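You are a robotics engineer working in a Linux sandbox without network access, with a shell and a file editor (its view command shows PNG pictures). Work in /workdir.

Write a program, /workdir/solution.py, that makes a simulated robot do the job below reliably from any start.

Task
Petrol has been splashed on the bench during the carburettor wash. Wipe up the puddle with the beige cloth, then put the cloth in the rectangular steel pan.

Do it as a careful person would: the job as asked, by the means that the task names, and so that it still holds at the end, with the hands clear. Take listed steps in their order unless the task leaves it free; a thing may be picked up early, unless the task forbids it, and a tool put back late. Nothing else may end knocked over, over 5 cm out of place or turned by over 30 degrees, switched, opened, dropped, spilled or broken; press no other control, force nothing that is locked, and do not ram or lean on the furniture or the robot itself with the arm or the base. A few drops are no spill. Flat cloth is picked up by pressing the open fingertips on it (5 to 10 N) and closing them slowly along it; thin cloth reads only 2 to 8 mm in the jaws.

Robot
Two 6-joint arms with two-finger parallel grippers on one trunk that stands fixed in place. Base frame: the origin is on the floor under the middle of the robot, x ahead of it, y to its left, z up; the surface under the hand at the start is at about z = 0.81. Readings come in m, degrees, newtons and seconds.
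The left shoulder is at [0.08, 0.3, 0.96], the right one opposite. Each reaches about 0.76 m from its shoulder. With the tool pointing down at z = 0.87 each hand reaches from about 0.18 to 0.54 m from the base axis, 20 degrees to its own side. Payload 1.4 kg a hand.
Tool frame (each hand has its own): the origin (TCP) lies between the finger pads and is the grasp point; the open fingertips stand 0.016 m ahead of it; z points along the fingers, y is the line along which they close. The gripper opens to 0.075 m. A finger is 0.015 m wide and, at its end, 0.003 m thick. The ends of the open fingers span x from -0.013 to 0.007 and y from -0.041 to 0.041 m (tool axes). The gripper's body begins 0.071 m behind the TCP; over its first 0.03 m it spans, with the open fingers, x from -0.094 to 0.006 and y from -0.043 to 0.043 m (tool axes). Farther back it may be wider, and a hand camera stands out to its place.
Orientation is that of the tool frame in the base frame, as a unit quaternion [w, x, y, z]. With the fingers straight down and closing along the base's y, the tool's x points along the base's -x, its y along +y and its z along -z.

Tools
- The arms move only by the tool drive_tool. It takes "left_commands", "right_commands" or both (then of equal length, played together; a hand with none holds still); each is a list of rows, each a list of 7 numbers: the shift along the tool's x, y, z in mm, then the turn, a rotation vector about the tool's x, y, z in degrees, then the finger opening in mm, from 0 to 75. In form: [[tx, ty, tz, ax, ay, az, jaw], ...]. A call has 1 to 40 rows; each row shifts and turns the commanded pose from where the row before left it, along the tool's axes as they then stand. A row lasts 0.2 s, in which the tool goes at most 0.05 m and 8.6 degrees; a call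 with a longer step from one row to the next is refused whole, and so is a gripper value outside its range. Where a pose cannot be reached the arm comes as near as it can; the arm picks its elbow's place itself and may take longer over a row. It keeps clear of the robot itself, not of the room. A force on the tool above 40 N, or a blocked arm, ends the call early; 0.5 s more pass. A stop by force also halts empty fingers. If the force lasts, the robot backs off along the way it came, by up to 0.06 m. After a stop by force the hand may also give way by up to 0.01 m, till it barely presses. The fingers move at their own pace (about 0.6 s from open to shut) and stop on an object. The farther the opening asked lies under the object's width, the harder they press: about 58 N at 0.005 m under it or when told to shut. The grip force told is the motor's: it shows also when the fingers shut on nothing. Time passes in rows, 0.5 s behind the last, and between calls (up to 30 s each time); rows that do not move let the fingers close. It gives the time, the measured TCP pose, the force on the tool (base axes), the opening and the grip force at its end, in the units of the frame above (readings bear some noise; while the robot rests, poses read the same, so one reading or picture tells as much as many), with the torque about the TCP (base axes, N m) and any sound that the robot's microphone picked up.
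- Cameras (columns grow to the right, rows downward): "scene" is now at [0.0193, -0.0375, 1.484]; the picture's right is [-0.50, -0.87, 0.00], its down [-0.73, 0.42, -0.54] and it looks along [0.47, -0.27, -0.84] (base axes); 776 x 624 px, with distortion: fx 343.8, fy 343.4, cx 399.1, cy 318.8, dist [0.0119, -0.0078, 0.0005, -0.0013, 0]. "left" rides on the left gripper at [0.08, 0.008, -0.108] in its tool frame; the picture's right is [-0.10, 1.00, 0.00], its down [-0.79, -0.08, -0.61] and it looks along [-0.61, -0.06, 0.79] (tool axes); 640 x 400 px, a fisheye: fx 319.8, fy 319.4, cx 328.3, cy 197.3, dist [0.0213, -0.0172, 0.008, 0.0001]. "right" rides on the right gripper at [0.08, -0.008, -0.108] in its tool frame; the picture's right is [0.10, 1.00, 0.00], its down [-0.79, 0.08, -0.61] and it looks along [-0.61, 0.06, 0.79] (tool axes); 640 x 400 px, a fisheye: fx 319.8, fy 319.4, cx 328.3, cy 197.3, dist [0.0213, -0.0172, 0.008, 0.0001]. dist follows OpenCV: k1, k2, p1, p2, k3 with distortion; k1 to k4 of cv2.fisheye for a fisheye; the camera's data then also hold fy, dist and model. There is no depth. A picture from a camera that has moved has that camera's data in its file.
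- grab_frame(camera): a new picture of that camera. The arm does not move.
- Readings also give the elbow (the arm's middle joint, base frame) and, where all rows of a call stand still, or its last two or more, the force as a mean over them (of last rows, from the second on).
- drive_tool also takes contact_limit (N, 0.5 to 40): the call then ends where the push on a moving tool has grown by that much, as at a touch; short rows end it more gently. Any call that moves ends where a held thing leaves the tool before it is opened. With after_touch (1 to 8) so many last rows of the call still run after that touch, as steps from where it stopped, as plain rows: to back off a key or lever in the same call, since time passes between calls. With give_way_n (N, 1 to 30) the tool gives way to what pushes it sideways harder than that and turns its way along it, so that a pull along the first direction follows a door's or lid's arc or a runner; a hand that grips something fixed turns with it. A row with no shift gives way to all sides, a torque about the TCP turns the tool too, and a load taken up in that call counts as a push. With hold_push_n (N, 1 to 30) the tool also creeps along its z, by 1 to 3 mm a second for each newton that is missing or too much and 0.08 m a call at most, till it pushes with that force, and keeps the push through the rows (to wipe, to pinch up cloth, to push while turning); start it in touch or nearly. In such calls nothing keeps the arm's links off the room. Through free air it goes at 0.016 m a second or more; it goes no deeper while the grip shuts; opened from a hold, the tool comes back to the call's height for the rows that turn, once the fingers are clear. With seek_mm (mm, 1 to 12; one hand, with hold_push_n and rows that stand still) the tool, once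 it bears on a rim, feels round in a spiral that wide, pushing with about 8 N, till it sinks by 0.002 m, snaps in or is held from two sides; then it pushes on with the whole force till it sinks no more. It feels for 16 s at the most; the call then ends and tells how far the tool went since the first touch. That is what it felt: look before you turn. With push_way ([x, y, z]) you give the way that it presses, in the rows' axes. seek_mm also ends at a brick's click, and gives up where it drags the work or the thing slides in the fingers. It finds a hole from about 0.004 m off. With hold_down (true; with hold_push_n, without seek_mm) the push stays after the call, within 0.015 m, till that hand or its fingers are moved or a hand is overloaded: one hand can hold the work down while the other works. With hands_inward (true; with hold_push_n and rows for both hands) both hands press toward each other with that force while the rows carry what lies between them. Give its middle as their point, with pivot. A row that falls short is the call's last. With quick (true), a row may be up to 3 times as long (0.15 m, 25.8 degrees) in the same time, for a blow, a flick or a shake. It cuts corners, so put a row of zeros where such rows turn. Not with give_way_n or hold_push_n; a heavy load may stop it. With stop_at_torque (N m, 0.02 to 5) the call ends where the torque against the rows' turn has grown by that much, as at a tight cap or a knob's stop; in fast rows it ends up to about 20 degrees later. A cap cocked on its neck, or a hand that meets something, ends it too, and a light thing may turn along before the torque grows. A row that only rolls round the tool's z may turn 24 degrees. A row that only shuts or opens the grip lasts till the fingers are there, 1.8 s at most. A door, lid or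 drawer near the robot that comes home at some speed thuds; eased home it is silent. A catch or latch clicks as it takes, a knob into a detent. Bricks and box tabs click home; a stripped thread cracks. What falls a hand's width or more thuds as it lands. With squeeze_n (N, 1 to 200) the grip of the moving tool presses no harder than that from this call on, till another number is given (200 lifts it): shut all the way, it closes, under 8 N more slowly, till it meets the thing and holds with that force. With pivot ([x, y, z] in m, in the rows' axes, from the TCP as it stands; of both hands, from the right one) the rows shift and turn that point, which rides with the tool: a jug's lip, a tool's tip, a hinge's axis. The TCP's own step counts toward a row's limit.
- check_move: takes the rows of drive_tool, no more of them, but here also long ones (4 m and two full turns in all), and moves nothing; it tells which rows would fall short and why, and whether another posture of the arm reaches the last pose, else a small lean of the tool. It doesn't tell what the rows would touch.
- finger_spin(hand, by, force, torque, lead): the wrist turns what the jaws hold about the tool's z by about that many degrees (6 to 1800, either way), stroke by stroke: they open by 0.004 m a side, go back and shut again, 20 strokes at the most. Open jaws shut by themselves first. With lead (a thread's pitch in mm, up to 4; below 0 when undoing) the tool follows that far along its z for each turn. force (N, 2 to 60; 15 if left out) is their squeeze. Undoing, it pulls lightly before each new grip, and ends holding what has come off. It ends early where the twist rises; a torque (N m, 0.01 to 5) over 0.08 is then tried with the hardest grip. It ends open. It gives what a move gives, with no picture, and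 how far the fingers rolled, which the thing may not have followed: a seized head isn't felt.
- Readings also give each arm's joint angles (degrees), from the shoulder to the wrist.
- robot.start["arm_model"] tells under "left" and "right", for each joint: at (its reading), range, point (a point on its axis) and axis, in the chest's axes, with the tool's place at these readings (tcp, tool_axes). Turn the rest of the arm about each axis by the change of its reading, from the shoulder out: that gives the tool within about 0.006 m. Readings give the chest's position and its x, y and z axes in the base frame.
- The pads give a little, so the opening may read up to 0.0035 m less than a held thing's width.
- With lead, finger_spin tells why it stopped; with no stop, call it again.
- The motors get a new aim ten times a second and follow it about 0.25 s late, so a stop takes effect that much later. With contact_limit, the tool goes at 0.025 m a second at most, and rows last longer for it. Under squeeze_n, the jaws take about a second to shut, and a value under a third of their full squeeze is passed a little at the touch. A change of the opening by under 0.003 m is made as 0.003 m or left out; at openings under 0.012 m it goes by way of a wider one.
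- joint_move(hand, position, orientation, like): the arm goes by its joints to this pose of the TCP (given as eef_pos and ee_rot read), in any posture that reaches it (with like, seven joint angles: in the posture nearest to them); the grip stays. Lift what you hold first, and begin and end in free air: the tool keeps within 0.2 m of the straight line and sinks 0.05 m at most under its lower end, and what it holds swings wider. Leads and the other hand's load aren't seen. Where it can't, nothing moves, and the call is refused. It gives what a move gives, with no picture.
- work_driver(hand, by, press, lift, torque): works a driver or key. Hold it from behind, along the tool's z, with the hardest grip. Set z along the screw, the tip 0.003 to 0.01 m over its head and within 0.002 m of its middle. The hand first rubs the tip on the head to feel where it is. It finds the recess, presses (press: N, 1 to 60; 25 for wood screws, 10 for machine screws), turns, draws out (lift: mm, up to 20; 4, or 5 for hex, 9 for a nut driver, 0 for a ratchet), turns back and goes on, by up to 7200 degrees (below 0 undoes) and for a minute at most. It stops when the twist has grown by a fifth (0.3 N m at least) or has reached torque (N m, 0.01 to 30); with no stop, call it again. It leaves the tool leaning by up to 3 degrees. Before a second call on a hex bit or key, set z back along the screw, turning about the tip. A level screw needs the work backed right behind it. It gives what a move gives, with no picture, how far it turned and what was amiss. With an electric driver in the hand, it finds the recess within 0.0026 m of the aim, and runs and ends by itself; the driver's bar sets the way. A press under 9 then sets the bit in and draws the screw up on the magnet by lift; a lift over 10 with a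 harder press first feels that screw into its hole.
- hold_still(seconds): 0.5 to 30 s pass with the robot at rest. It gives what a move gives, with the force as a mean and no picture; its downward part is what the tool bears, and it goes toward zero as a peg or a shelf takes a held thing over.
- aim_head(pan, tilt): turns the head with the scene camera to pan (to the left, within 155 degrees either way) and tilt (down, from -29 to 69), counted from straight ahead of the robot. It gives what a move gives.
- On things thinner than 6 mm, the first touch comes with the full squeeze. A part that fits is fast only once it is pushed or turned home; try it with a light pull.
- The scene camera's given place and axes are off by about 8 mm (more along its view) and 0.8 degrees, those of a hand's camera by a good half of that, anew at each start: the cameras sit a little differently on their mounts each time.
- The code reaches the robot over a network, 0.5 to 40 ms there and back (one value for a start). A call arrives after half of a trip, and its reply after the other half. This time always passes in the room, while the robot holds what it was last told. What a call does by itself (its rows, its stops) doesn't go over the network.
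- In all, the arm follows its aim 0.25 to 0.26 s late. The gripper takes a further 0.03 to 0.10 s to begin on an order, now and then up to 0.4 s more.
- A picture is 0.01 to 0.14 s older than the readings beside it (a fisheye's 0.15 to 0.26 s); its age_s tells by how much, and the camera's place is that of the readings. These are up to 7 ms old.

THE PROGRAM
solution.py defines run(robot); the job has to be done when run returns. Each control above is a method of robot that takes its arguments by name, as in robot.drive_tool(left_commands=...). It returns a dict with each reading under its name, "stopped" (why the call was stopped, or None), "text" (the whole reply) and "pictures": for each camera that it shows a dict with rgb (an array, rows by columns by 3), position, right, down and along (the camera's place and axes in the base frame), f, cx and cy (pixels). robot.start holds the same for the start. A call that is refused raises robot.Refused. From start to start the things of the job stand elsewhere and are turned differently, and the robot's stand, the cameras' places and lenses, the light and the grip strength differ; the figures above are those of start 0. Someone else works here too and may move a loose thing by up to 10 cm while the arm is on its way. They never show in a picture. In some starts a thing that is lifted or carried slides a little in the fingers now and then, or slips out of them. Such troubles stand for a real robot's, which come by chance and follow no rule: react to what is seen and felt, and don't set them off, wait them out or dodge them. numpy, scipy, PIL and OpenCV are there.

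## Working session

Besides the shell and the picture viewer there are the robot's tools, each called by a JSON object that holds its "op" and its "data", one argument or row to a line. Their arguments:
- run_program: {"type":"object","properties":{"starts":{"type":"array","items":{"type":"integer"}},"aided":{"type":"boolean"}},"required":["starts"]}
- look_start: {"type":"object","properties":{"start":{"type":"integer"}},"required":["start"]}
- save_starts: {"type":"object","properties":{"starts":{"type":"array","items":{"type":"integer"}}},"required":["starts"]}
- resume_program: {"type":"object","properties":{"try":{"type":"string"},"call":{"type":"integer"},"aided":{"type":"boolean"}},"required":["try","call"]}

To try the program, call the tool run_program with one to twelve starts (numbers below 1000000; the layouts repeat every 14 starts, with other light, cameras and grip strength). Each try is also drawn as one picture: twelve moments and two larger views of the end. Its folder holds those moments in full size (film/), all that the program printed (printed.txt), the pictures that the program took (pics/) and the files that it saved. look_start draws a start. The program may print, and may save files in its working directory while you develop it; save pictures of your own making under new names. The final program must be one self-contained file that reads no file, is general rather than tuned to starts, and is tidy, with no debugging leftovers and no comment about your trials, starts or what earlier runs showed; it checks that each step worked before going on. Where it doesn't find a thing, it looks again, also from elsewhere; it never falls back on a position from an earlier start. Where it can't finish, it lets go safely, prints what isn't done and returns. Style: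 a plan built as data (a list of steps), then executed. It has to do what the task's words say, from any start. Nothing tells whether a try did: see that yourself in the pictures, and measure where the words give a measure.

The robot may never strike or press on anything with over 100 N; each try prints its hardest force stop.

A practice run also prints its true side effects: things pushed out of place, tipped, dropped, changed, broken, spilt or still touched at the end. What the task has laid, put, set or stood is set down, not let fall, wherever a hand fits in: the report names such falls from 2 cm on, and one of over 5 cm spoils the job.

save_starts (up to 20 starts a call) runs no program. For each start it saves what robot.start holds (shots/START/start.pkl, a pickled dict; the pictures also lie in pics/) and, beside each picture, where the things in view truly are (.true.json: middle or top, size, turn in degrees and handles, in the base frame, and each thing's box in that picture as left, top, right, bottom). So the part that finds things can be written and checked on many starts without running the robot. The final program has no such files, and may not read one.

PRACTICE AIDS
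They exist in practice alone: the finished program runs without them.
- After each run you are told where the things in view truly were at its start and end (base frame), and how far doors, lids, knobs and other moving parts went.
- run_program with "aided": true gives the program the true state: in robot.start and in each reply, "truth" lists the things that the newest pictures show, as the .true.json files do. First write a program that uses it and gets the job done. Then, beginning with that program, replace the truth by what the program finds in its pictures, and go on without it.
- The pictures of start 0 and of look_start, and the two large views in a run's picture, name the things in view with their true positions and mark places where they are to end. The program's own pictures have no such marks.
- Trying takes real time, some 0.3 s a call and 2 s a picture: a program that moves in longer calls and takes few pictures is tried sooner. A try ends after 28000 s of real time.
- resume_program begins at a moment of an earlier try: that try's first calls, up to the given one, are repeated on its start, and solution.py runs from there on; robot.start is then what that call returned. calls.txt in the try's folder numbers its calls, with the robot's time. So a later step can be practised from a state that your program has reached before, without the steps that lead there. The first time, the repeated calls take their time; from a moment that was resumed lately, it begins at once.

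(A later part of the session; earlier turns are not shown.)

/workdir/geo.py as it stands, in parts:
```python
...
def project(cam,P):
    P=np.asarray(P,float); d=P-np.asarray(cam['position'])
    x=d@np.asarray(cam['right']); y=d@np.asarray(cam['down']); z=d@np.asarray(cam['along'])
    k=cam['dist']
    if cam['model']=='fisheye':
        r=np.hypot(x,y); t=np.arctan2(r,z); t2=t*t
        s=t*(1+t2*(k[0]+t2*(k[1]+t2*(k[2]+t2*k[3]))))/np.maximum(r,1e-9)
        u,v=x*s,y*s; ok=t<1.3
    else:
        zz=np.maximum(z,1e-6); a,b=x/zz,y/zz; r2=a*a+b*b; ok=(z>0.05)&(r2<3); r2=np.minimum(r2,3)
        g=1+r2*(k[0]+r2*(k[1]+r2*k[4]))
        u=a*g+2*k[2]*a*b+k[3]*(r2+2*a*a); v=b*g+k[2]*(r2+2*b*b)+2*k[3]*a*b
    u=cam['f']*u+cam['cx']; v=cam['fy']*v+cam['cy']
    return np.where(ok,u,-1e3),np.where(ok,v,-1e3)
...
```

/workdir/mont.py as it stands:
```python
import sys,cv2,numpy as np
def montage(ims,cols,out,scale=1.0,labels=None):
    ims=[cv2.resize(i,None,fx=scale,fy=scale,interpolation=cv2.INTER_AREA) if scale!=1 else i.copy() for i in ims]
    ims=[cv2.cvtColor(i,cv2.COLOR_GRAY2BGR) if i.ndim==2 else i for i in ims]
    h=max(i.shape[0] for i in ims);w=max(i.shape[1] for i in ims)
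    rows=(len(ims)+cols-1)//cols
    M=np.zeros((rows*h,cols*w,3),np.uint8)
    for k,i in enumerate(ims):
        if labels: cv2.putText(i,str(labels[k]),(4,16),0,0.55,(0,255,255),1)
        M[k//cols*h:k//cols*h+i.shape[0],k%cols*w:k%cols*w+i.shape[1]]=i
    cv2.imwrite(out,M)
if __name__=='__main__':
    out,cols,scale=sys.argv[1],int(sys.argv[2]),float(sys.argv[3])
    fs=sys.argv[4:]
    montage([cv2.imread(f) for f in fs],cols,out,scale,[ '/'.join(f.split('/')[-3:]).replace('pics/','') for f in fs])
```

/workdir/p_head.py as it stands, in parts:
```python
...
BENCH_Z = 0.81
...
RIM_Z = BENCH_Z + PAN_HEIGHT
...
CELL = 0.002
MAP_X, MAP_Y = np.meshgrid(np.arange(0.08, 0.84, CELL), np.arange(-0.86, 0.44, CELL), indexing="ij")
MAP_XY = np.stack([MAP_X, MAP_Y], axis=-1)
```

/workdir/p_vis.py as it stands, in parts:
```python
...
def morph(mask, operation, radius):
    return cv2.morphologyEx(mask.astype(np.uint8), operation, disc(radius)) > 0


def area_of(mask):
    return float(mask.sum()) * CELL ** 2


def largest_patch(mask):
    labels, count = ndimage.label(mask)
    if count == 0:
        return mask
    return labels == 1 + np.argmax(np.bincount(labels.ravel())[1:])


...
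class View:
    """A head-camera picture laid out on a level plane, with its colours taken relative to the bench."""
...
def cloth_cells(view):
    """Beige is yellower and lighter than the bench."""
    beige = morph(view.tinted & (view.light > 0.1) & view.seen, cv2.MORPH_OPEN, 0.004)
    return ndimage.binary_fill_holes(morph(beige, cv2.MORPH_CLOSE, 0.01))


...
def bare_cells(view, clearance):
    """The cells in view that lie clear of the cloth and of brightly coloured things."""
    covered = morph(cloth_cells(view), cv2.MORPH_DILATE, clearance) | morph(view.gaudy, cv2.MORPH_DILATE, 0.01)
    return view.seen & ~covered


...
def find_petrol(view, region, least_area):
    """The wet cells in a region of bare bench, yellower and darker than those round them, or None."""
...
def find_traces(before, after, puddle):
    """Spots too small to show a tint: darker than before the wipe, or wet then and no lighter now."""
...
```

{"op": "run_program", "data": {
  "starts": [70,71,72,73,74,75,76,77,78,80,81,82]
}}

```text
start 70: the program ran to its end; ended at 79 s after 39 calls; force stops 0; side effects: none; picture: runs/017_start70/film.png
truly, at the start (base frame, m): microfibre cloth middle [0.441, -0.171, 0.813], its own corners [[0.254, -0.026, 0.816], [0.296, -0.347, 0.813], [0.617, -0.31, 0.817], [0.575, 0.01, 0.813]], 100% lying open; steel drain pan middle [0.379, -0.521, 0.84], turned -61.0 degrees; vice screw bar middle [0.367, 0.385, 0.856], turned to 0.0 degrees (shut 0.0, open 200.0); vice jaw middle [0.442, 0.385, 0.88], slid to 0.0 (shut 0.0, open 0.08); water jug middle [0.699, -0.52, 0.915], turned 110.0 degrees
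truly, at the end (base frame, m): microfibre cloth middle [0.358, -0.519, 0.839], its own corners [[0.348, -0.495, 0.816], [0.296, -0.481, 0.816], [0.392, -0.549, 0.817], [0.464, -0.582, 0.817]], 20% lying open; steel drain pan middle [0.379, -0.521, 0.84], turned -61.0 degrees; vice screw bar middle [0.367, 0.385, 0.856], turned to 0.0 degrees (shut 0.0, open 200.0); vice jaw middle [0.442, 0.385, 0.88], slid to 0.0 (shut 0.0, open 0.08)
truly, parts that move: vice screw bar turns from 0 (shut) to 200 (open) degrees: 0 at the start, 0 to 0 on the way, 0 at the end; vice jaw slides from 0 (shut) to 80 (open) mm: 0 at the start, 0 to 0 on the way, 0 at the end; choke lever turns from 0 (shut) to 60 (open) degrees: 0 at the start, 0 to 0 on the way, 0 at the end
Done: the puddle is wiped up and the cloth lies in the pan.

start 71: the program ran to its end; ended at 78 s after 40 calls; force stops 0; side effects: none; picture: runs/017_start71/film.png
truly, at the start (base frame, m): microfibre cloth middle [0.441, -0.171, 0.813], its own corners [[0.254, -0.026, 0.816], [0.296, -0.347, 0.813], [0.617, -0.31, 0.817], [0.575, 0.01, 0.813]], 100% lying open; steel drain pan middle [0.368, -0.529, 0.84], turned 127.0 degrees; vice screw bar middle [0.367, 0.385, 0.856], turned to 0.0 degrees (shut 0.0, open 200.0); vice jaw middle [0.442, 0.385, 0.88], slid to 0.0 (shut 0.0, open 0.08); water jug middle [0.685, -0.52, 0.915], turned 110.0 degrees
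truly, at the end (base frame, m): microfibre cloth middle [0.361, -0.52, 0.84], its own corners [[0.36, -0.509, 0.816], [0.303, -0.517, 0.817], [0.417, -0.558, 0.817], [0.446, -0.604, 0.817]], 21% lying open; steel drain pan middle [0.368, -0.529, 0.84], turned 127.0 degrees; vice screw bar middle [0.367, 0.385, 0.856], turned to 0.0 degrees (shut 0.0, open 200.0); vice jaw middle [0.442, 0.385, 0.88], slid to 0.0 (shut 0.0, open 0.08)
truly, parts that move: vice screw bar turns from 0 (shut) to 200 (open) degrees: 0 at the start, 0 to 0 on the way, 0 at the end; vice jaw slides from 0 (shut) to 80 (open) mm: 0 at the start, 0 to 0 on the way, 0 at the end; choke lever turns from 0 (shut) to 60 (open) degrees: 0 at the start, 0 to 0 on the way, 0 at the end
Done: the puddle is wiped up and the cloth lies in the pan.

start 72: the program ran to its end; ended at 84 s after 41 calls; force stops 0; side effects: none; picture: runs/017_start72/film.png
truly, at the start (base frame, m): microfibre cloth middle [0.441, -0.121, 0.813], its own corners [[0.254, 0.024, 0.816], [0.296, -0.297, 0.813], [0.617, -0.26, 0.817], [0.575, 0.06, 0.813]], 100% lying open; steel drain pan middle [0.383, -0.46, 0.84], turned 145.0 degrees; vice screw bar middle [0.367, 0.435, 0.856], turned to 0.0 degrees (shut 0.0, open 200.0); vice jaw middle [0.442, 0.435, 0.88], slid to 0.0 (shut 0.0, open 0.08); water jug middle [0.758, -0.47, 0.915], turned 110.0 degrees
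truly, at the end (base frame, m): microfibre cloth middle [0.367, -0.463, 0.84], its own corners [[0.355, -0.477, 0.816], [0.288, -0.496, 0.834], [0.417, -0.509, 0.821], [0.416, -0.516, 0.821]], 21% lying open; steel drain pan middle [0.383, -0.46, 0.84], turned 146.0 degrees; vice screw bar middle [0.367, 0.435, 0.856], turned to 0.0 degrees (shut 0.0, open 200.0); vice jaw middle [0.442, 0.435, 0.88], slid to 0.0 (shut 0.0, open 0.08)
truly, parts that move: vice screw bar turns from 0 (shut) to 200 (open) degrees: 0 at the start, 0 to 0 on the way, 0 at the end; vice jaw slides from 0 (shut) to 80 (open) mm: 0 at the start, 0 to 0 on the way, 0 at the end; choke lever turns from 0 (shut) to 60 (open) degrees: 0 at the start, 0 to 0 on the way, 0 at the end
Done: the puddle is wiped up and the cloth lies in the pan.

start 73: the program ran to its end; ended at 84 s after 39 calls; force stops 0; side effects: none; picture: runs/017_start73/film.png
truly, at the start (base frame, m): microfibre cloth middle [0.441, -0.171, 0.813], its own corners [[0.254, -0.026, 0.816], [0.296, -0.347, 0.813], [0.617, -0.31, 0.817], [0.575, 0.01, 0.813]], 100% lying open; steel drain pan middle [0.382, -0.535, 0.84], turned 178.0 degrees; vice screw bar middle [0.367, 0.385, 0.856], turned to 0.0 degrees (shut 0.0, open 200.0); vice jaw middle [0.442, 0.385, 0.88], slid to 0.0 (shut 0.0, open 0.08); water jug middle [0.744, -0.52, 0.915], turned 110.0 degrees
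truly, at the end (base frame, m): microfibre cloth middle [0.38, -0.558, 0.84], its own corners [[0.321, -0.586, 0.816], [0.299, -0.572, 0.817], [0.436, -0.547, 0.818], [0.428, -0.51, 0.819]], 20% lying open; steel drain pan middle [0.382, -0.535, 0.84], turned 178.0 degrees; vice screw bar middle [0.367, 0.385, 0.856], turned to 0.0 degrees (shut 0.0, open 200.0); vice jaw middle [0.442, 0.385, 0.88], slid to 0.0 (shut 0.0, open 0.08)
truly, parts that move: vice screw bar turns from 0 (shut) to 200 (open) degrees: 0 at the start, 0 to 0 on the way, 0 at the end; vice jaw slides from 0 (shut) to 80 (open) mm: 0 at the start, 0 to 0 on the way, 0 at the end; choke lever turns from 0 (shut) to 60 (open) degrees: 0 at the start, 0 to 0 on the way, 0 at the end
Done: the puddle is wiped up and the cloth lies in the pan.

start 74: the program ran to its end; ended at 81 s after 39 calls; force stops 0; side effects: none; picture: runs/017_start74/film.png
truly, at the start (base frame, m): microfibre cloth middle [0.441, -0.171, 0.813], its own corners [[0.254, -0.026, 0.816], [0.296, -0.347, 0.813], [0.617, -0.31, 0.817], [0.575, 0.01, 0.813]], 100% lying open; steel drain pan middle [0.293, -0.527, 0.84], turned 80.0 degrees; vice screw bar middle [0.367, 0.385, 0.856], turned to 0.0 degrees (shut 0.0, open 200.0); vice jaw middle [0.442, 0.385, 0.88], slid to 0.0 (shut 0.0, open 0.08); water jug middle [0.545, -0.52, 0.915], turned 110.0 degrees; yellow fuse tub middle [0.714, -0.3, 0.835], turned -90.0 degrees
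truly, at the end (base frame, m): microfibre cloth middle [0.291, -0.532, 0.839], its own corners [[0.332, -0.526, 0.817], [0.267, -0.524, 0.816], [0.239, -0.554, 0.827], [0.336, -0.578, 0.819]], 23% lying open; steel drain pan middle [0.293, -0.527, 0.84], turned 80.0 degrees; vice screw bar middle [0.367, 0.385, 0.856], turned to 0.0 degrees (shut 0.0, open 200.0); vice jaw middle [0.442, 0.385, 0.88], slid to 0.0 (shut 0.0, open 0.08); water jug middle [0.545, -0.52, 0.915], turned 110.0 degrees
truly, parts that move: vice screw bar turns from 0 (shut) to 200 (open) degrees: 0 at the start, 0 to 0 on the way, 0 at the end; vice jaw slides from 0 (shut) to 80 (open) mm: 0 at the start, 0 to 0 on the way, 0 at the end; choke lever turns from 0 (shut) to 60 (open) degrees: 0 at the start, 0 to 0 on the way, 0 at the end
Done: the puddle is wiped up and the cloth lies in the pan.

start 75: the program ran to its end; ended at 86 s after 40 calls; force stops 0; side effects: none; picture: runs/017_start75/film.png
truly, at the start (base frame, m): microfibre cloth middle [0.441, -0.171, 0.813], its own corners [[0.254, -0.026, 0.816], [0.296, -0.347, 0.813], [0.617, -0.31, 0.817], [0.575, 0.01, 0.813]], 100% lying open; steel drain pan middle [0.313, -0.48, 0.84], turned 0.0 degrees; vice screw bar middle [0.367, 0.385, 0.856], turned to 0.0 degrees (shut 0.0, open 200.0); vice jaw middle [0.442, 0.385, 0.88], slid to 0.0 (shut 0.0, open 0.08); water jug middle [0.553, -0.52, 0.915], turned 110.0 degrees; yellow fuse tub middle [0.723, -0.3, 0.835], turned -90.0 degrees
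truly, at the end (base frame, m): microfibre cloth middle [0.316, -0.46, 0.84], its own corners [[0.318, -0.498, 0.817], [0.254, -0.497, 0.817], [0.364, -0.467, 0.817], [0.4, -0.414, 0.817]], 20% lying open; steel drain pan middle [0.313, -0.48, 0.84], turned 0.0 degrees; vice screw bar middle [0.367, 0.385, 0.856], turned to 0.0 degrees (shut 0.0, open 200.0); vice jaw middle [0.442, 0.385, 0.88], slid to 0.0 (shut 0.0, open 0.08); water jug middle [0.553, -0.52, 0.915], turned 110.0 degrees
truly, parts that move: vice screw bar turns from 0 (shut) to 200 (open) degrees: 0 at the start, 0 to 0 on the way, 0 at the end; vice jaw slides from 0 (shut) to 80 (open) mm: 0 at the start, 0 to 0 on the way, 0 at the end; choke lever turns from 0 (shut) to 60 (open) degrees: 0 at the start, 0 to 0 on the way, 0 at the end
Done: the puddle is wiped up and the cloth lies in the pan.

start 76: the program ran to its end; ended at 79 s after 40 calls; force stops 0; side effects: none; picture: runs/017_start76/film.png
truly, at the start (base frame, m): microfibre cloth middle [0.441, -0.171, 0.813], its own corners [[0.254, -0.026, 0.816], [0.296, -0.347, 0.813], [0.617, -0.31, 0.817], [0.575, 0.01, 0.813]], 100% lying open; steel drain pan middle [0.327, -0.532, 0.84], turned 144.0 degrees; vice screw bar middle [0.367, 0.385, 0.856], turned to 0.0 degrees (shut 0.0, open 200.0); vice jaw middle [0.442, 0.385, 0.88], slid to 0.0 (shut 0.0, open 0.08); water jug middle [0.6, -0.567, 0.915], turned 110.0 degrees; yellow fuse tub middle [0.77, -0.347, 0.835], turned -90.0 degrees
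truly, at the end (base frame, m): microfibre cloth middle [0.338, -0.519, 0.836], its own corners [[0.313, -0.584, 0.817], [0.292, -0.529, 0.818], [0.384, -0.529, 0.817], [0.457, -0.531, 0.817]], 22% lying open; steel drain pan middle [0.327, -0.532, 0.84], turned 144.0 degrees; vice screw bar middle [0.367, 0.385, 0.856], turned to 0.0 degrees (shut 0.0, open 200.0); vice jaw middle [0.442, 0.385, 0.88], slid to 0.0 (shut 0.0, open 0.08)
truly, parts that move: vice screw bar turns from 0 (shut) to 200 (open) degrees: 0 at the start, 0 to 0 on the way, 0 at the end; vice jaw slides from 0 (shut) to 80 (open) mm: 0 at the start, 0 to 0 on the way, 0 at the end; choke lever turns from 0 (shut) to 60 (open) degrees: 0 at the start, 0 to 0 on the way, 0 at the end
Done: the puddle is wiped up and the cloth lies in the pan.

start 77: the program ran to its end; ended at 83 s after 41 calls; force stops 0; side effects: none; picture: runs/017_start77/film.png
truly, at the start (base frame, m): microfibre cloth middle [0.441, -0.171, 0.813], its own corners [[0.254, -0.026, 0.816], [0.296, -0.347, 0.813], [0.617, -0.31, 0.817], [0.575, 0.01, 0.813]], 100% lying open; steel drain pan middle [0.353, -0.5, 0.84], turned 9.0 degrees; vice screw bar middle [0.367, 0.385, 0.856], turned to 0.0 degrees (shut 0.0, open 200.0); vice jaw middle [0.442, 0.385, 0.88], slid to 0.0 (shut 0.0, open 0.08); water jug middle [0.6, -0.568, 0.915], turned 110.0 degrees; yellow fuse tub middle [0.77, -0.349, 0.835], turned -90.0 degrees
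truly, at the end (base frame, m): microfibre cloth middle [0.355, -0.501, 0.838], its own corners [[0.327, -0.523, 0.817], [0.279, -0.551, 0.817], [0.392, -0.461, 0.819], [0.427, -0.482, 0.818]], 20% lying open; steel drain pan middle [0.353, -0.5, 0.84], turned 9.0 degrees; vice screw bar middle [0.367, 0.385, 0.856], turned to 0.0 degrees (shut 0.0, open 200.0); vice jaw middle [0.442, 0.385, 0.88], slid to 0.0 (shut 0.0, open 0.08)
truly, parts that move: vice screw bar turns from 0 (shut) to 200 (open) degrees: 0 at the start, 0 to 0 on the way, 0 at the end; vice jaw slides from 0 (shut) to 80 (open) mm: 0 at the start, 0 to 0 on the way, 0 at the end; choke lever turns from 0 (shut) to 60 (open) degrees: 0 at the start, 0 to 0 on the way, 0 at the end
Done: the puddle is wiped up and the cloth lies in the pan.

start 78: the program ran to its end; ended at 85 s after 40 calls; force stops 0; side effects: none; picture: runs/017_start78/film.png
truly, at the start (base frame, m): microfibre cloth middle [0.441, -0.121, 0.813], its own corners [[0.254, 0.024, 0.816], [0.296, -0.297, 0.813], [0.617, -0.26, 0.817], [0.575, 0.06, 0.813]], 100% lying open; steel drain pan middle [0.344, -0.482, 0.84], turned 84.0 degrees; vice screw bar middle [0.367, 0.435, 0.856], turned to 0.0 degrees (shut 0.0, open 200.0); vice jaw middle [0.442, 0.435, 0.88], slid to 0.0 (shut 0.0, open 0.08); water jug middle [0.551, -0.47, 0.915], turned 110.0 degrees; yellow fuse tub middle [0.721, -0.25, 0.835], turned -90.0 degrees
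truly, at the end (base frame, m): microfibre cloth middle [0.344, -0.5, 0.836], its own corners [[0.329, -0.487, 0.817], [0.291, -0.461, 0.819], [0.368, -0.556, 0.817], [0.372, -0.601, 0.817]], 24% lying open; steel drain pan middle [0.344, -0.482, 0.84], turned 84.0 degrees; vice screw bar middle [0.367, 0.435, 0.856], turned to 0.0 degrees (shut 0.0, open 200.0); vice jaw middle [0.442, 0.435, 0.88], slid to 0.0 (shut 0.0, open 0.08); water jug middle [0.551, -0.47, 0.915], turned 110.0 degrees
truly, parts that move: vice screw bar turns from 0 (shut) to 200 (open) degrees: 0 at the start, 0 to 0 on the way, 0 at the end; vice jaw slides from 0 (shut) to 80 (open) mm: 0 at the start, 0 to 0 on the way, 0 at the end; choke lever turns from 0 (shut) to 60 (open) degrees: 0 at the start, 0 to 0 on the way, 0 at the end
Done: the puddle is wiped up and the cloth lies in the pan.

start 80: the program ran to its end; ended at 82 s after 40 calls; force stops 0; side effects: none; picture: runs/017_start80/film.png
truly, at the start (base frame, m): microfibre cloth middle [0.441, -0.171, 0.813], its own corners [[0.254, -0.026, 0.816], [0.296, -0.347, 0.813], [0.617, -0.31, 0.817], [0.575, 0.01, 0.813]], 100% lying open; steel drain pan middle [0.32, -0.489, 0.84], turned 95.0 degrees; vice screw bar middle [0.367, 0.385, 0.856], turned to 0.0 degrees (shut 0.0, open 200.0); vice jaw middle [0.442, 0.385, 0.88], slid to 0.0 (shut 0.0, open 0.08); water jug middle [0.541, -0.52, 0.915], turned 110.0 degrees; yellow fuse tub middle [0.711, -0.3, 0.835], turned -90.0 degrees
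truly, at the end (base frame, m): microfibre cloth middle [0.307, -0.47, 0.838], its own corners [[0.292, -0.484, 0.816], [0.271, -0.44, 0.816], [0.284, -0.534, 0.821], [0.358, -0.553, 0.818]], 21% lying open; steel drain pan middle [0.32, -0.489, 0.84], turned 95.0 degrees; vice screw bar middle [0.367, 0.385, 0.856], turned to 0.0 degrees (shut 0.0, open 200.0); vice jaw middle [0.442, 0.385, 0.88], slid to 0.0 (shut 0.0, open 0.08); water jug middle [0.541, -0.52, 0.915], turned 110.0 degrees
truly, parts that move: vice screw bar turns from 0 (shut) to 200 (open) degrees: 0 at the start, 0 to 0 on the way, 0 at the end; vice jaw slides from 0 (shut) to 80 (open) mm: 0 at the start, 0 to 0 on the way, 0 at the end; choke lever turns from 0 (shut) to 60 (open) degrees: 0 at the start, 0 to 0 on the way, 0 at the end
Done: the puddle is wiped up and the cloth lies in the pan.

start 81: the program ran to its end; ended at 84 s after 39 calls; force stops 0; side effects: none; picture: runs/017_start81/film.png
truly, at the start (base frame, m): microfibre cloth middle [0.441, -0.171, 0.813], its own corners [[0.254, -0.026, 0.816], [0.296, -0.347, 0.813], [0.617, -0.31, 0.817], [0.575, 0.01, 0.813]], 100% lying open; steel drain pan middle [0.371, -0.503, 0.84], turned 16.0 degrees; vice screw bar middle [0.367, 0.385, 0.856], turned to 0.0 degrees (shut 0.0, open 200.0); vice jaw middle [0.442, 0.385, 0.88], slid to 0.0 (shut 0.0, open 0.08); water jug middle [0.649, -0.52, 0.915], turned 110.0 degrees; yellow fuse tub middle [0.819, -0.3, 0.835], turned -90.0 degrees
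truly, at the end (base frame, m): microfibre cloth middle [0.374, -0.47, 0.843], its own corners [[0.362, -0.431, 0.818], [0.323, -0.551, 0.819], [0.415, -0.473, 0.818], [0.461, -0.419, 0.821]], 18% lying open; steel drain pan middle [0.371, -0.503, 0.84], turned 16.0 degrees; vice screw bar middle [0.367, 0.385, 0.856], turned to 0.0 degrees (shut 0.0, open 200.0); vice jaw middle [0.442, 0.385, 0.88], slid to 0.0 (shut 0.0, open 0.08)
truly, parts that move: vice screw bar turns from 0 (shut) to 200 (open) degrees: 0 at the start, 0 to 0 on the way, 0 at the end; vice jaw slides from 0 (shut) to 80 (open) mm: 0 at the start, 0 to 0 on the way, 0 at the end; choke lever turns from 0 (shut) to 60 (open) degrees: 0 at the start, 0 to 0 on the way, 0 at the end
Done: the puddle is wiped up and the cloth lies in the pan.

start 82: the program ran to its end; ended at 89 s after 41 calls; force stops 0; side effects: none; picture: runs/017_start82/film.png
truly, at the start (base frame, m): microfibre cloth middle [0.441, -0.171, 0.813], its own corners [[0.254, -0.026, 0.816], [0.296, -0.347, 0.813], [0.617, -0.31, 0.817], [0.575, 0.01, 0.813]], 100% lying open; steel drain pan middle [0.381, -0.532, 0.84], turned 2.0 degrees; vice screw bar middle [0.367, 0.385, 0.856], turned to 0.0 degrees (shut 0.0, open 200.0); vice jaw middle [0.442, 0.385, 0.88], slid to 0.0 (shut 0.0, open 0.08); water jug middle [0.751, -0.52, 0.915], turned 110.0 degrees
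truly, at the end (base frame, m): microfibre cloth middle [0.399, -0.536, 0.839], its own corners [[0.418, -0.508, 0.816], [0.356, -0.582, 0.817], [0.433, -0.561, 0.826], [0.485, -0.462, 0.819]], 21% lying open; steel drain pan middle [0.381, -0.532, 0.84], turned 2.0 degrees; vice screw bar middle [0.367, 0.385, 0.856], turned to 0.0 degrees (shut 0.0, open 200.0); vice jaw middle [0.442, 0.385, 0.88], slid to 0.0 (shut 0.0, open 0.08)
truly, parts that move: vice screw bar turns from 0 (shut) to 200 (open) degrees: 0 at the start, 0 to 0 on the way, 0 at the end; vice jaw slides from 0 (shut) to 80 (open) mm: 0 at the start, 0 to 0 on the way, 0 at the end; choke lever turns from 0 (shut) to 60 (open) degrees: 0 at the start, 0 to 0 on the way, 0 at the end
Done: the puddle is wiped up and the cloth lies in the pan.
```

```bash
cd /workdir && md5sum solution.py && ls runs/017_start70 runs/017_start70/pics runs/017_start70/film && for s in 70 71 72 73 74 75 76 77 78 80 81 82; do echo $s $(ls runs/017_start$s/pics/*.png | wc -l) "$(cat runs/017_start$s/printed.txt)"; done; cat tvis.py; cat runs/017_start70/calls.txt | cut -c1-150
```

```text
ecda405fe55930e068632eda6bb04f76  solution.py
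runs/017_start70:
calls.txt
film
film.png
pics
printed.txt
solution.py

runs/017_start70/film:
00_0s.png
01_9s.png
02_11s.png
03_17s.png
04_30s.png
05_42s.png
06_54s.png
07_61s.png
08_64s.png
09_73s.png
10_79s.png
11_79s.png

runs/017_start70/pics:
000_left.json
000_left.png
000_right.json
000_right.png
000_scene.json
000_scene.png
007_scene.json
007_scene.png
009_scene.json
009_scene.png
013_scene.json
013_scene.png
035_scene.json
035_scene.png
037_scene.json
037_scene.png
039_scene.json
039_scene.png
048_scene.json
048_scene.png
70 10 Done: the puddle is wiped up and the cloth lies in the pan.
71 10 Done: the puddle is wiped up and the cloth lies in the pan.
72 10 Done: the puddle is wiped up and the cloth lies in the pan.
73 10 Done: the puddle is wiped up and the cloth lies in the pan.
74 10 Done: the puddle is wiped up and the cloth lies in the pan.
75 10 Done: the puddle is wiped up and the cloth lies in the pan.
76 10 Done: the puddle is wiped up and the cloth lies in the pan.
77 10 Done: the puddle is wiped up and the cloth lies in the pan.
78 10 Done: the puddle is wiped up and the cloth lies in the pan.
80 10 Done: the puddle is wiped up and the cloth lies in the pan.
81 10 Done: the puddle is wiped up and the cloth lies in the pan.
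82 10 Done: the puddle is wiped up and the cloth lies in the pan.
import pickle,time,glob,sys
exec(open('p_head.py').read()+open('p_vis.py').read())
from mont import montage
from geo import loadpic
def tr(o,n): return [t for t in o['truth'] if n in t['name']][0]
def show(v,masks):
    im=np.clip(v.rgb*1.5,0,255).astype(np.uint8)[:,:,::-1].copy(); im[~v.seen]//=2
    for m,c in masks:
        if m is not None: cv2.drawContours(im,cv2.findContours(m.astype(np.uint8),cv2.RETR_LIST,cv2.CHAIN_APPROX_NONE)[0],-1,c,1)
    return im[::-1,::-1].copy()
if __name__=='__main__':
  ims=[]
  for f in sorted(glob.glob('runs/006_*/data.pkl')):
    D=pickle.load(open(f,'rb')); T=tr(D['start'],'pan'); C=tr(D['start'],'cloth')
    print(f[5:16],end=' ')
    for key in ['look','pan']:
        o=D[key]; sp=arm_spheres(o)
        t=time.time()
        v=View(o['pictures']['scene'],sp,RIM_Z); p=find_pan(v,np.array([0.4,-0.3]),0.36); v2=View(o['pictures']['scene'],sp,RIM_Z); v2.seen&=~pan_outline(p,0.012); p2=find_pan(v2,np.array([0.4,-0.3]),0.36)
        print(key,'pan err',((p.middle-T['centre'][:2])*1000).round(),'yaw',(p.yaw-T['yaw']+90)%180-90,'s %.2f/%.2f'%(p.score,p2.score),'%.1fs'%(time.time()-t),end=' | ')
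        if key=='look':
            vb=View(o['pictures']['scene'],sp,BENCH_Z); c=find_cloth(vb); w=find_petrol(vb,~pan_outline(p,0.05),0.0005)
            print('cloth',((c.middle-C['centre'][:2])*1000).round(),'%.4f'%c.area,'puddle',MAP_XY[w].mean(0).round(3),'%.4f'%area_of(w),end=' | ')
    print()
    o=D['cloth']; vc=View(o['pictures']['scene'],arm_spheres(o),BENCH_Z)
    if len(ims)<12: ims+=[show(vb,[(c.mask,(0,255,0)),(w,(0,0,255))]),show(vc,[(cloth_cells(vc),(0,255,0))]),show(v,[(pan_outline(p),(255,0,0))])]
  montage(ims,3,'viz/a.png',0.9)
1 1.4 s drive_tool
2 3.1 s drive_tool
3 5.0 s drive_tool
4 7.9 s drive_tool
5 9.0 s aim_head
6 9.0 s grab_frame
7 11.3 s drive_tool
8 11.3 s grab_frame
9 15.3 s drive_tool
10 17.4 s drive_tool
11 17.4 s grab_frame
12 20.0 s drive_tool
13 21.7 s drive_tool
14 30.4 s drive_tool
15 32.2 s drive_tool
16 32.9 s joint_move
17 34.8 s drive_tool
18 35.9 s drive_tool
19 39.5 s drive_tool
20 42.0 s drive_tool
21 44.5 s drive_tool
22 46.2 s drive_tool
23 53.8 s drive_tool
24 55.5 s drive_tool
25 56.3 s joint_move
26 59.0 s drive_tool
27 60.9 s drive_tool
28 60.9 s grab_frame
29 64.0 s drive_tool
30 64.0 s grab_frame
31 66.8 s drive_tool
32 66.8 s grab_frame
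33 70.9 s drive_tool
34 72.7 s drive_tool
35 74.4 s drive_tool
36 75.2 s joint_move
37 77.0 s drive_tool
38 78.9 s drive_tool
39 78.9 s grab_frame
```

View /workdir/runs/017_start70/film.png

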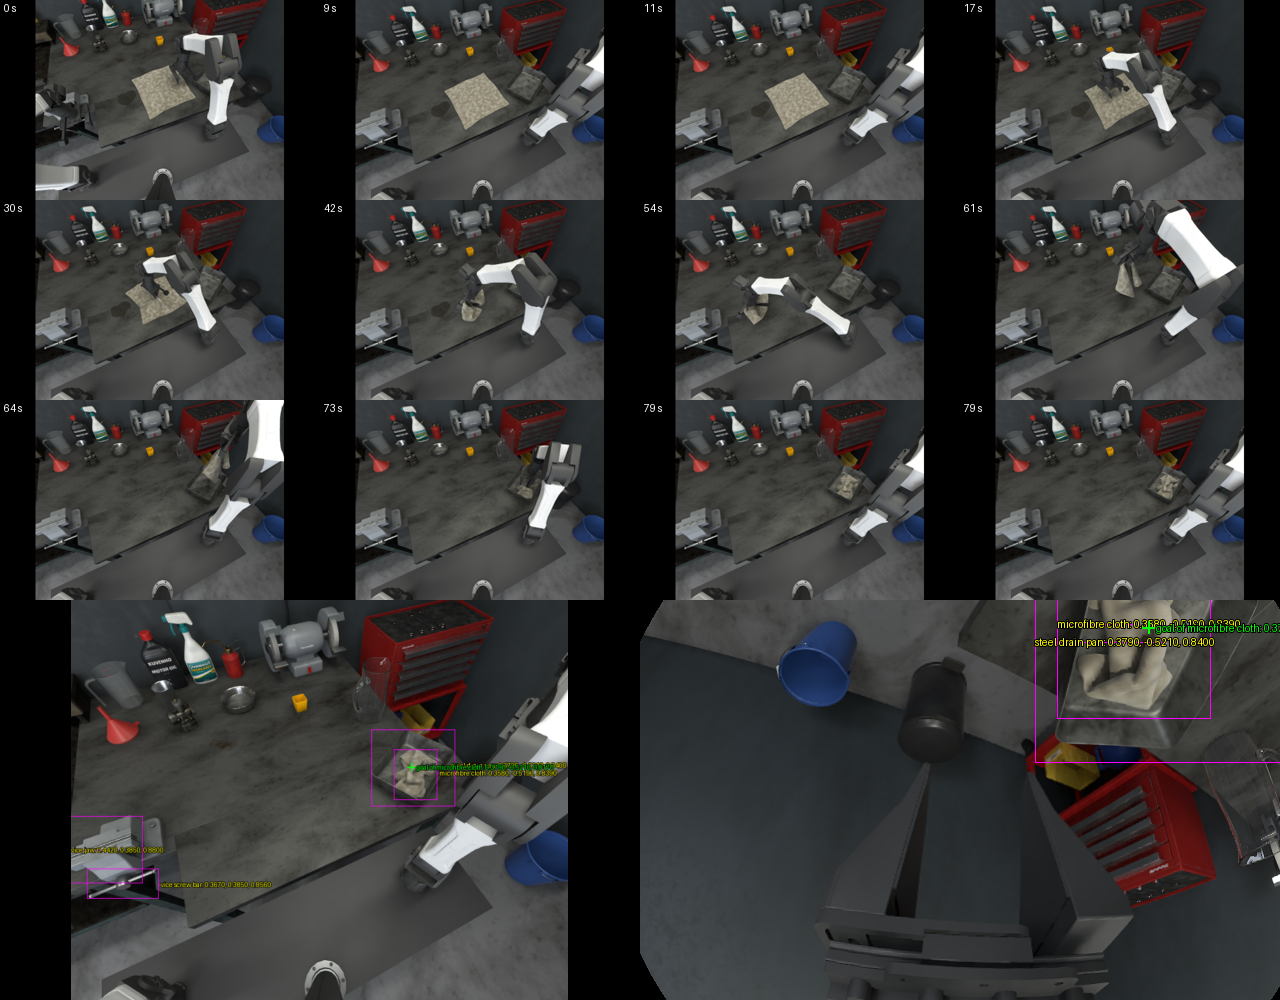

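```bash
cd /workdir && cat geo.py | sed -n 1,40p; cat mont.py; cat > tfinal.py <<'E'
import sys, glob, json
from tvis import *
def cam(f):
    c = json.load(open(f.replace('.png', '.json')))
    c['rgb'] = cv2.imread(f)[:, :, ::-1].copy()
    for k in ('position', 'right', 'down', 'along'): c[k] = np.array(c[k])
    c.setdefault('f', c.get('fx'))
    return c
wipe, pans = [], []
for d in sys.argv[1:]:
    fs = sorted(glob.glob(d + '/pics/*_scene.png'))[1:]
    a, b = cam(fs[0]), cam(fs[-1])
    va, vb = View(a, [], BENCH_Z), View(b, [], BENCH_Z)
    region = (MAP_X > 0.25) & (MAP_X < 0.7) & (MAP_Y > -0.1) & (MAP_Y < 0.32)
    w = find_petrol(va, region & bare_cells(va, 0.01), 0.001)
    mid = MAP_XY[w].mean(0)
    i, j = np.rint((mid - MAP_XY[0, 0]) / CELL).astype(int)
    sl = np.s_[max(i - 70, 0):i + 70, max(j - 70, 0):j + 70]
    gain = 110 / np.median(vb.rgb[sl])
    tiles = [np.clip(v.rgb[sl] * gain, 0, 255).astype(np.uint8)[::-1, ::-1, ::-1] for v in (va, vb)]
    t = cv2.resize(np.hstack(tiles), (560, 280), interpolation=cv2.INTER_CUBIC)
    cv2.putText(t, d.split('_')[-1], (4, 16), 0, 0.55, (0, 255, 255), 2)
    wipe.append(t)
    left = find_petrol(vb, morph(w, cv2.MORPH_DILATE, 0.12) & bare_cells(vb, 0.01), 0.00002)
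    print(d, 'puddle %.0f cm2 at' % (1e4 * area_of(w)), mid.round(3), 'left', None if left is None else round(1e4 * area_of(left), 1),
          'traces %.1f' % (1e4 * area_of(find_traces(va, vb, w))))
    vr = View(b, [], RIM_Z)
    m = cloth_cells(vr) & (MAP_Y < -0.33) & (MAP_Y > -0.7) & (MAP_X > 0.17) & (MAP_X < 0.53)
    p = np.append(MAP_XY[largest_patch(m)].mean(0), RIM_Z) - b['position']
    u, v = (int(b[c] + b['f'] * (p @ b[ax]) / (p @ b['along'])) for c, ax in (('cx', 'right'), ('cy', 'down')))
    t = np.clip(b['rgb'][v - 75:v + 75, u - 75:u + 75, ::-1] * gain * 0.8, 0, 255).astype(np.uint8)
    t = cv2.resize(t, (375, 375), interpolation=cv2.INTER_CUBIC)
    cv2.putText(t, d.split('_')[-1], (4, 16), 0, 0.55, (0, 255, 255), 2)
    pans.append(t)
montage(wipe, 3, 'viz/final_wipe.png', 1.0)
montage(pans, 4, 'viz/final_pan.png', 1.0)
E
python3 tfinal.py runs/017_start*
```

```text
import numpy as np, cv2, pickle, json, os
def project(cam,P):
    P=np.asarray(P,float); d=P-np.asarray(cam['position'])
    x=d@np.asarray(cam['right']); y=d@np.asarray(cam['down']); z=d@np.asarray(cam['along'])
    k=cam['dist']
    if cam['model']=='fisheye':
        r=np.hypot(x,y); t=np.arctan2(r,z); t2=t*t
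        s=t*(1+t2*(k[0]+t2*(k[1]+t2*(k[2]+t2*k[3]))))/np.maximum(r,1e-9)
        u,v=x*s,y*s; ok=t<1.3
    else:
        zz=np.maximum(z,1e-6); a,b=x/zz,y/zz; r2=a*a+b*b; ok=(z>0.05)&(r2<3); r2=np.minimum(r2,3)
        g=1+r2*(k[0]+r2*(k[1]+r2*k[4]))
        u=a*g+2*k[2]*a*b+k[3]*(r2+2*a*a); v=b*g+k[2]*(r2+2*b*b)+2*k[3]*a*b
    u=cam['f']*u+cam['cx']; v=cam['fy']*v+cam['cy']
    return np.where(ok,u,-1e3),np.where(ok,v,-1e3)
def top(cam,z=0.81,xr=(0.1,0.8),yr=(-0.8,0.4),res=0.002):
    xs=np.arange(xr[1],xr[0],-res); ys=np.arange(yr[1],yr[0],-res)
    X,Y=np.meshgrid(xs,ys,indexing='ij')
    u,v=project(cam,np.stack([X,Y,np.full_like(X,z)],-1))
    return cv2.remap(cam['rgb'],u.astype(np.float32),v.astype(np.float32),cv2.INTER_CUBIC)
def grid(im,xr=(0.1,0.8),yr=(-0.8,0.4),res=0.002):
    im=im.copy()
    for x in np.arange(np.ceil(xr[0]*10)/10,xr[1]+1e-6,0.1):
        for y in np.arange(np.ceil(yr[0]*10)/10,yr[1]+1e-6,0.1):
            cv2.circle(im,(int(round((yr[1]-y)/res)),int(round((xr[1]-x)/res))),1,(0,255,0) if abs(y)>1e-6 else (255,0,0),-1)
    return im
def loadpic(f):
    c=json.load(open(f.replace('.png','.json'))); c['rgb']=cv2.imread(f)[:,:,::-1].copy()
    for k in('position','right','down','along','dist'): c[k]=np.array(c[k])
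    return c
import sys,cv2,numpy as np
def montage(ims,cols,out,scale=1.0,labels=None):
    ims=[cv2.resize(i,None,fx=scale,fy=scale,interpolation=cv2.INTER_AREA) if scale!=1 else i.copy() for i in ims]
    ims=[cv2.cvtColor(i,cv2.COLOR_GRAY2BGR) if i.ndim==2 else i for i in ims]
    h=max(i.shape[0] for i in ims);w=max(i.shape[1] for i in ims)
    rows=(len(ims)+cols-1)//cols
    M=np.zeros((rows*h,cols*w,3),np.uint8)
    for k,i in enumerate(ims):
        if labels: cv2.putText(i,str(labels[k]),(4,16),0,0.55,(0,255,255),1)
        M[k//cols*h:k//cols*h+i.shape[0],k%cols*w:k%cols*w+i.shape[1]]=i
    cv2.imwrite(out,M)
if __name__=='__main__':
    out,cols,scale=sys.argv[1],int(sys.argv[2]),float(sys.argv[3])
    fs=sys.argv[4:]
    montage([cv2.imread(f) for f in fs],cols,out,scale,[ '/'.join(f.split('/')[-3:]).replace('pics/','') for f in fs])
runs/017_start70 puddle 71 cm2 at [0.435 0.065] left None traces 0.0
runs/017_start71 puddle 82 cm2 at [0.456 0.077] left None traces 0.0
runs/017_start72 puddle 81 cm2 at [0.454 0.118] left None traces 0.0
runs/017_start73 puddle 80 cm2 at [0.446 0.058] left None traces 0.0
runs/017_start74 puddle 81 cm2 at [0.454 0.067] left None traces 0.0
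runs/017_start75 puddle 82 cm2 at [0.462 0.073] left None traces 0.0
runs/017_start76 puddle 87 cm2 at [0.459 0.078] left None traces 0.0
runs/017_start77 puddle 82 cm2 at [0.463 0.066] left None traces 0.0
runs/017_start78 puddle 84 cm2 at [0.456 0.11 ] left None traces 0.0
runs/017_start80 puddle 80 cm2 at [0.454 0.075] left None traces 0.0
runs/017_start81 puddle 80 cm2 at [0.446 0.072] left None traces 0.0
runs/017_start82 puddle 87 cm2 at [0.475 0.05 ] left None traces 0.0
```

View /workdir/viz/final_wipe.png

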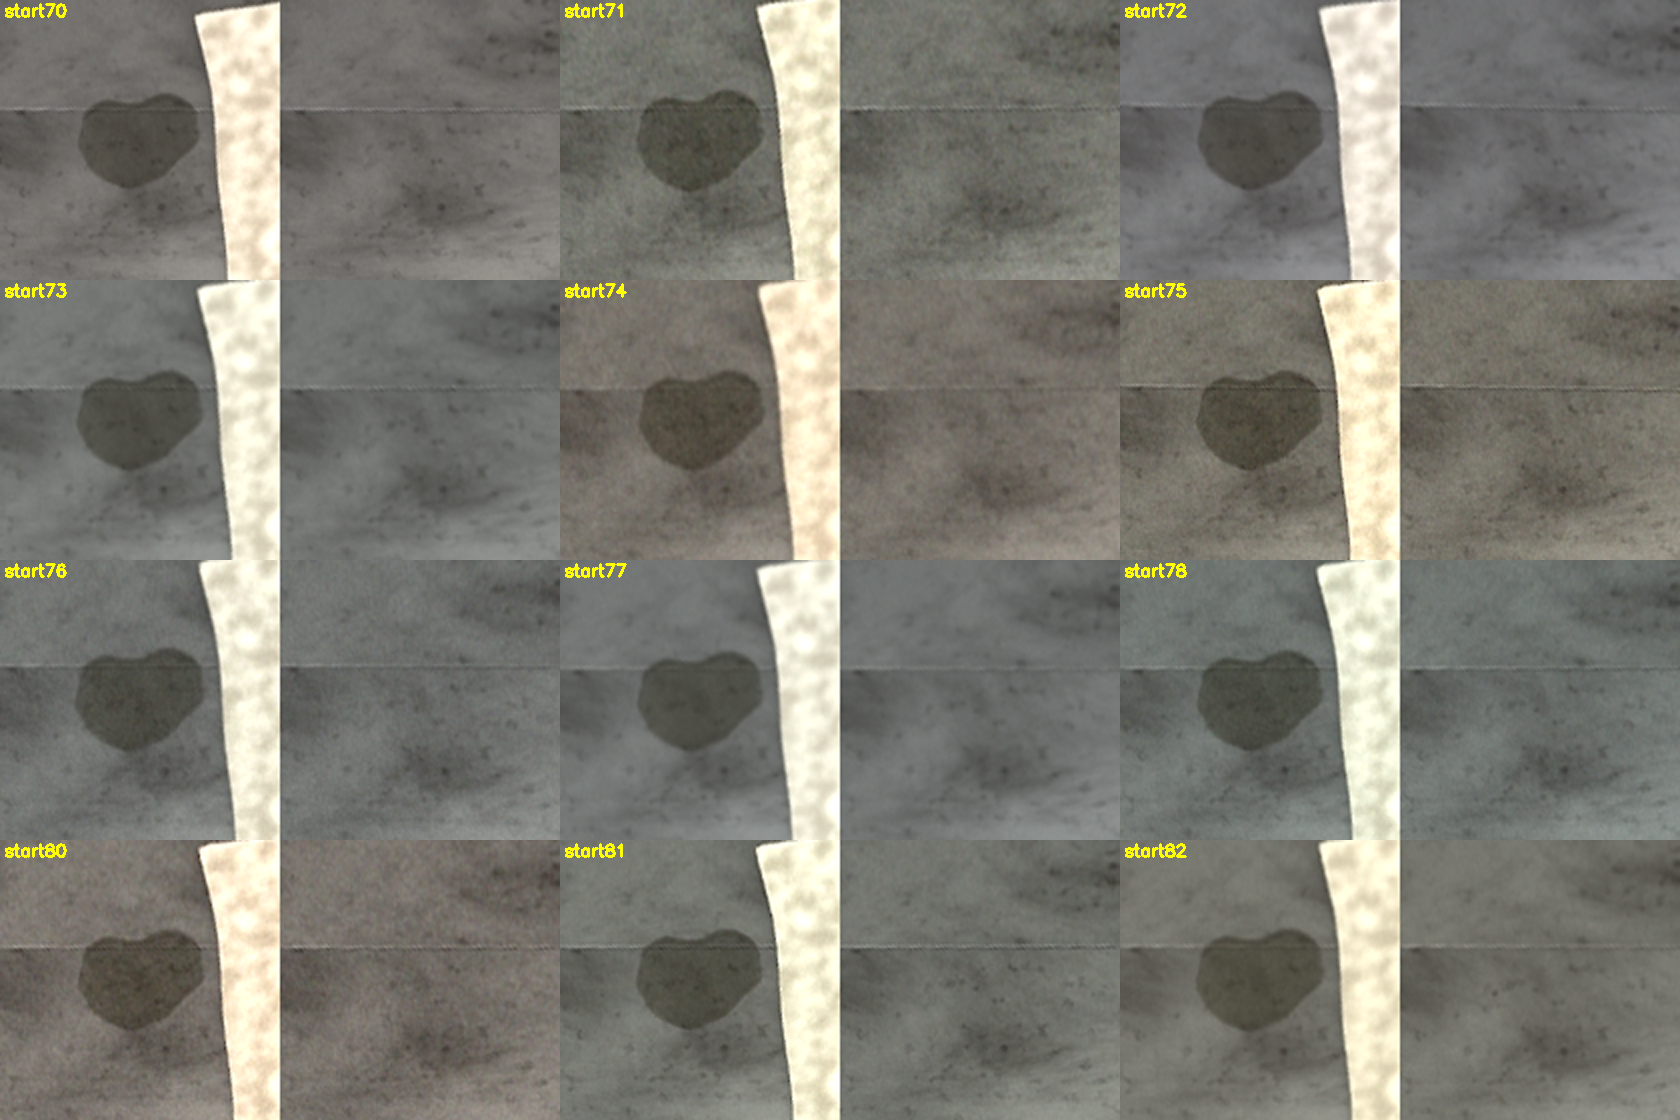

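View /workdir/viz/final_pan.png

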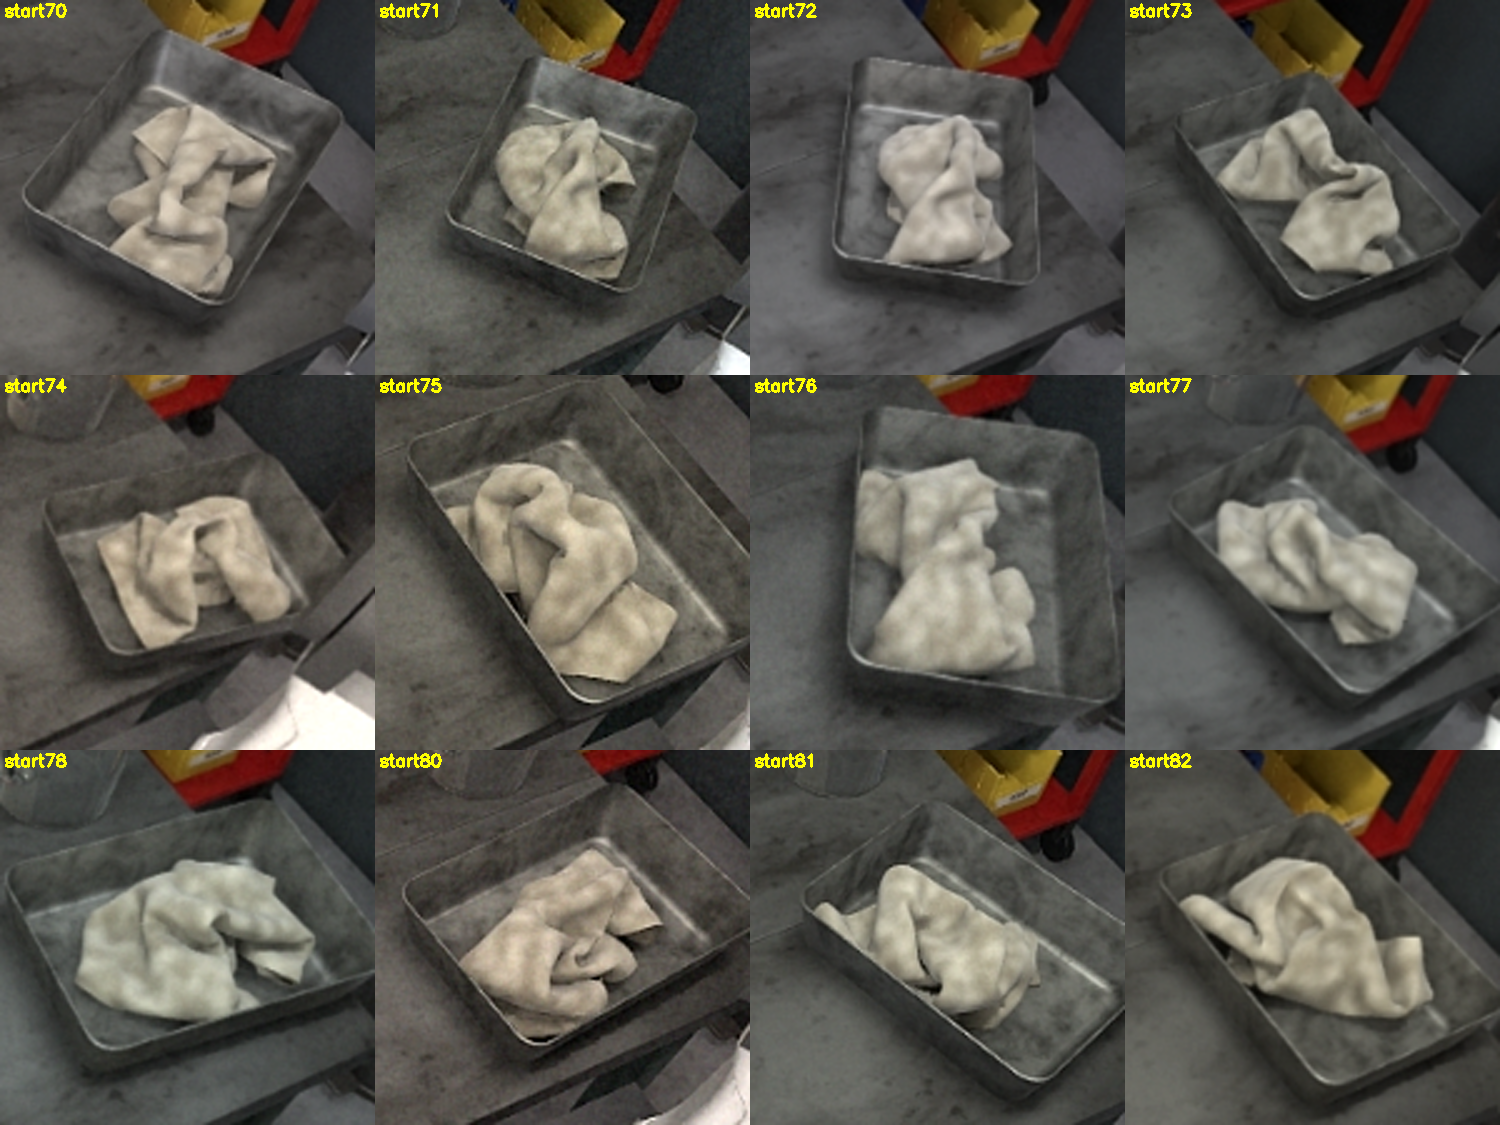

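{"op": "run_program", "data": {
  "starts": [9]
}}

```text
start 9: the simulator could not run this start; take another
```

```bash
cd /workdir && cmp solution.py runs/017_start82/solution.py && echo "solution.py is the version that ran"; grep -nE 'open\(|pickle|imwrite|truth|aided' solution.py; grep -n '^import\|^from' solution.py
```

```text
solution.py is the version that ran
6:from collections import namedtuple
8:import cv2
9:import numpy as np
10:from scipy import ndimage
11:from scipy.spatial.transform import Rotation
```

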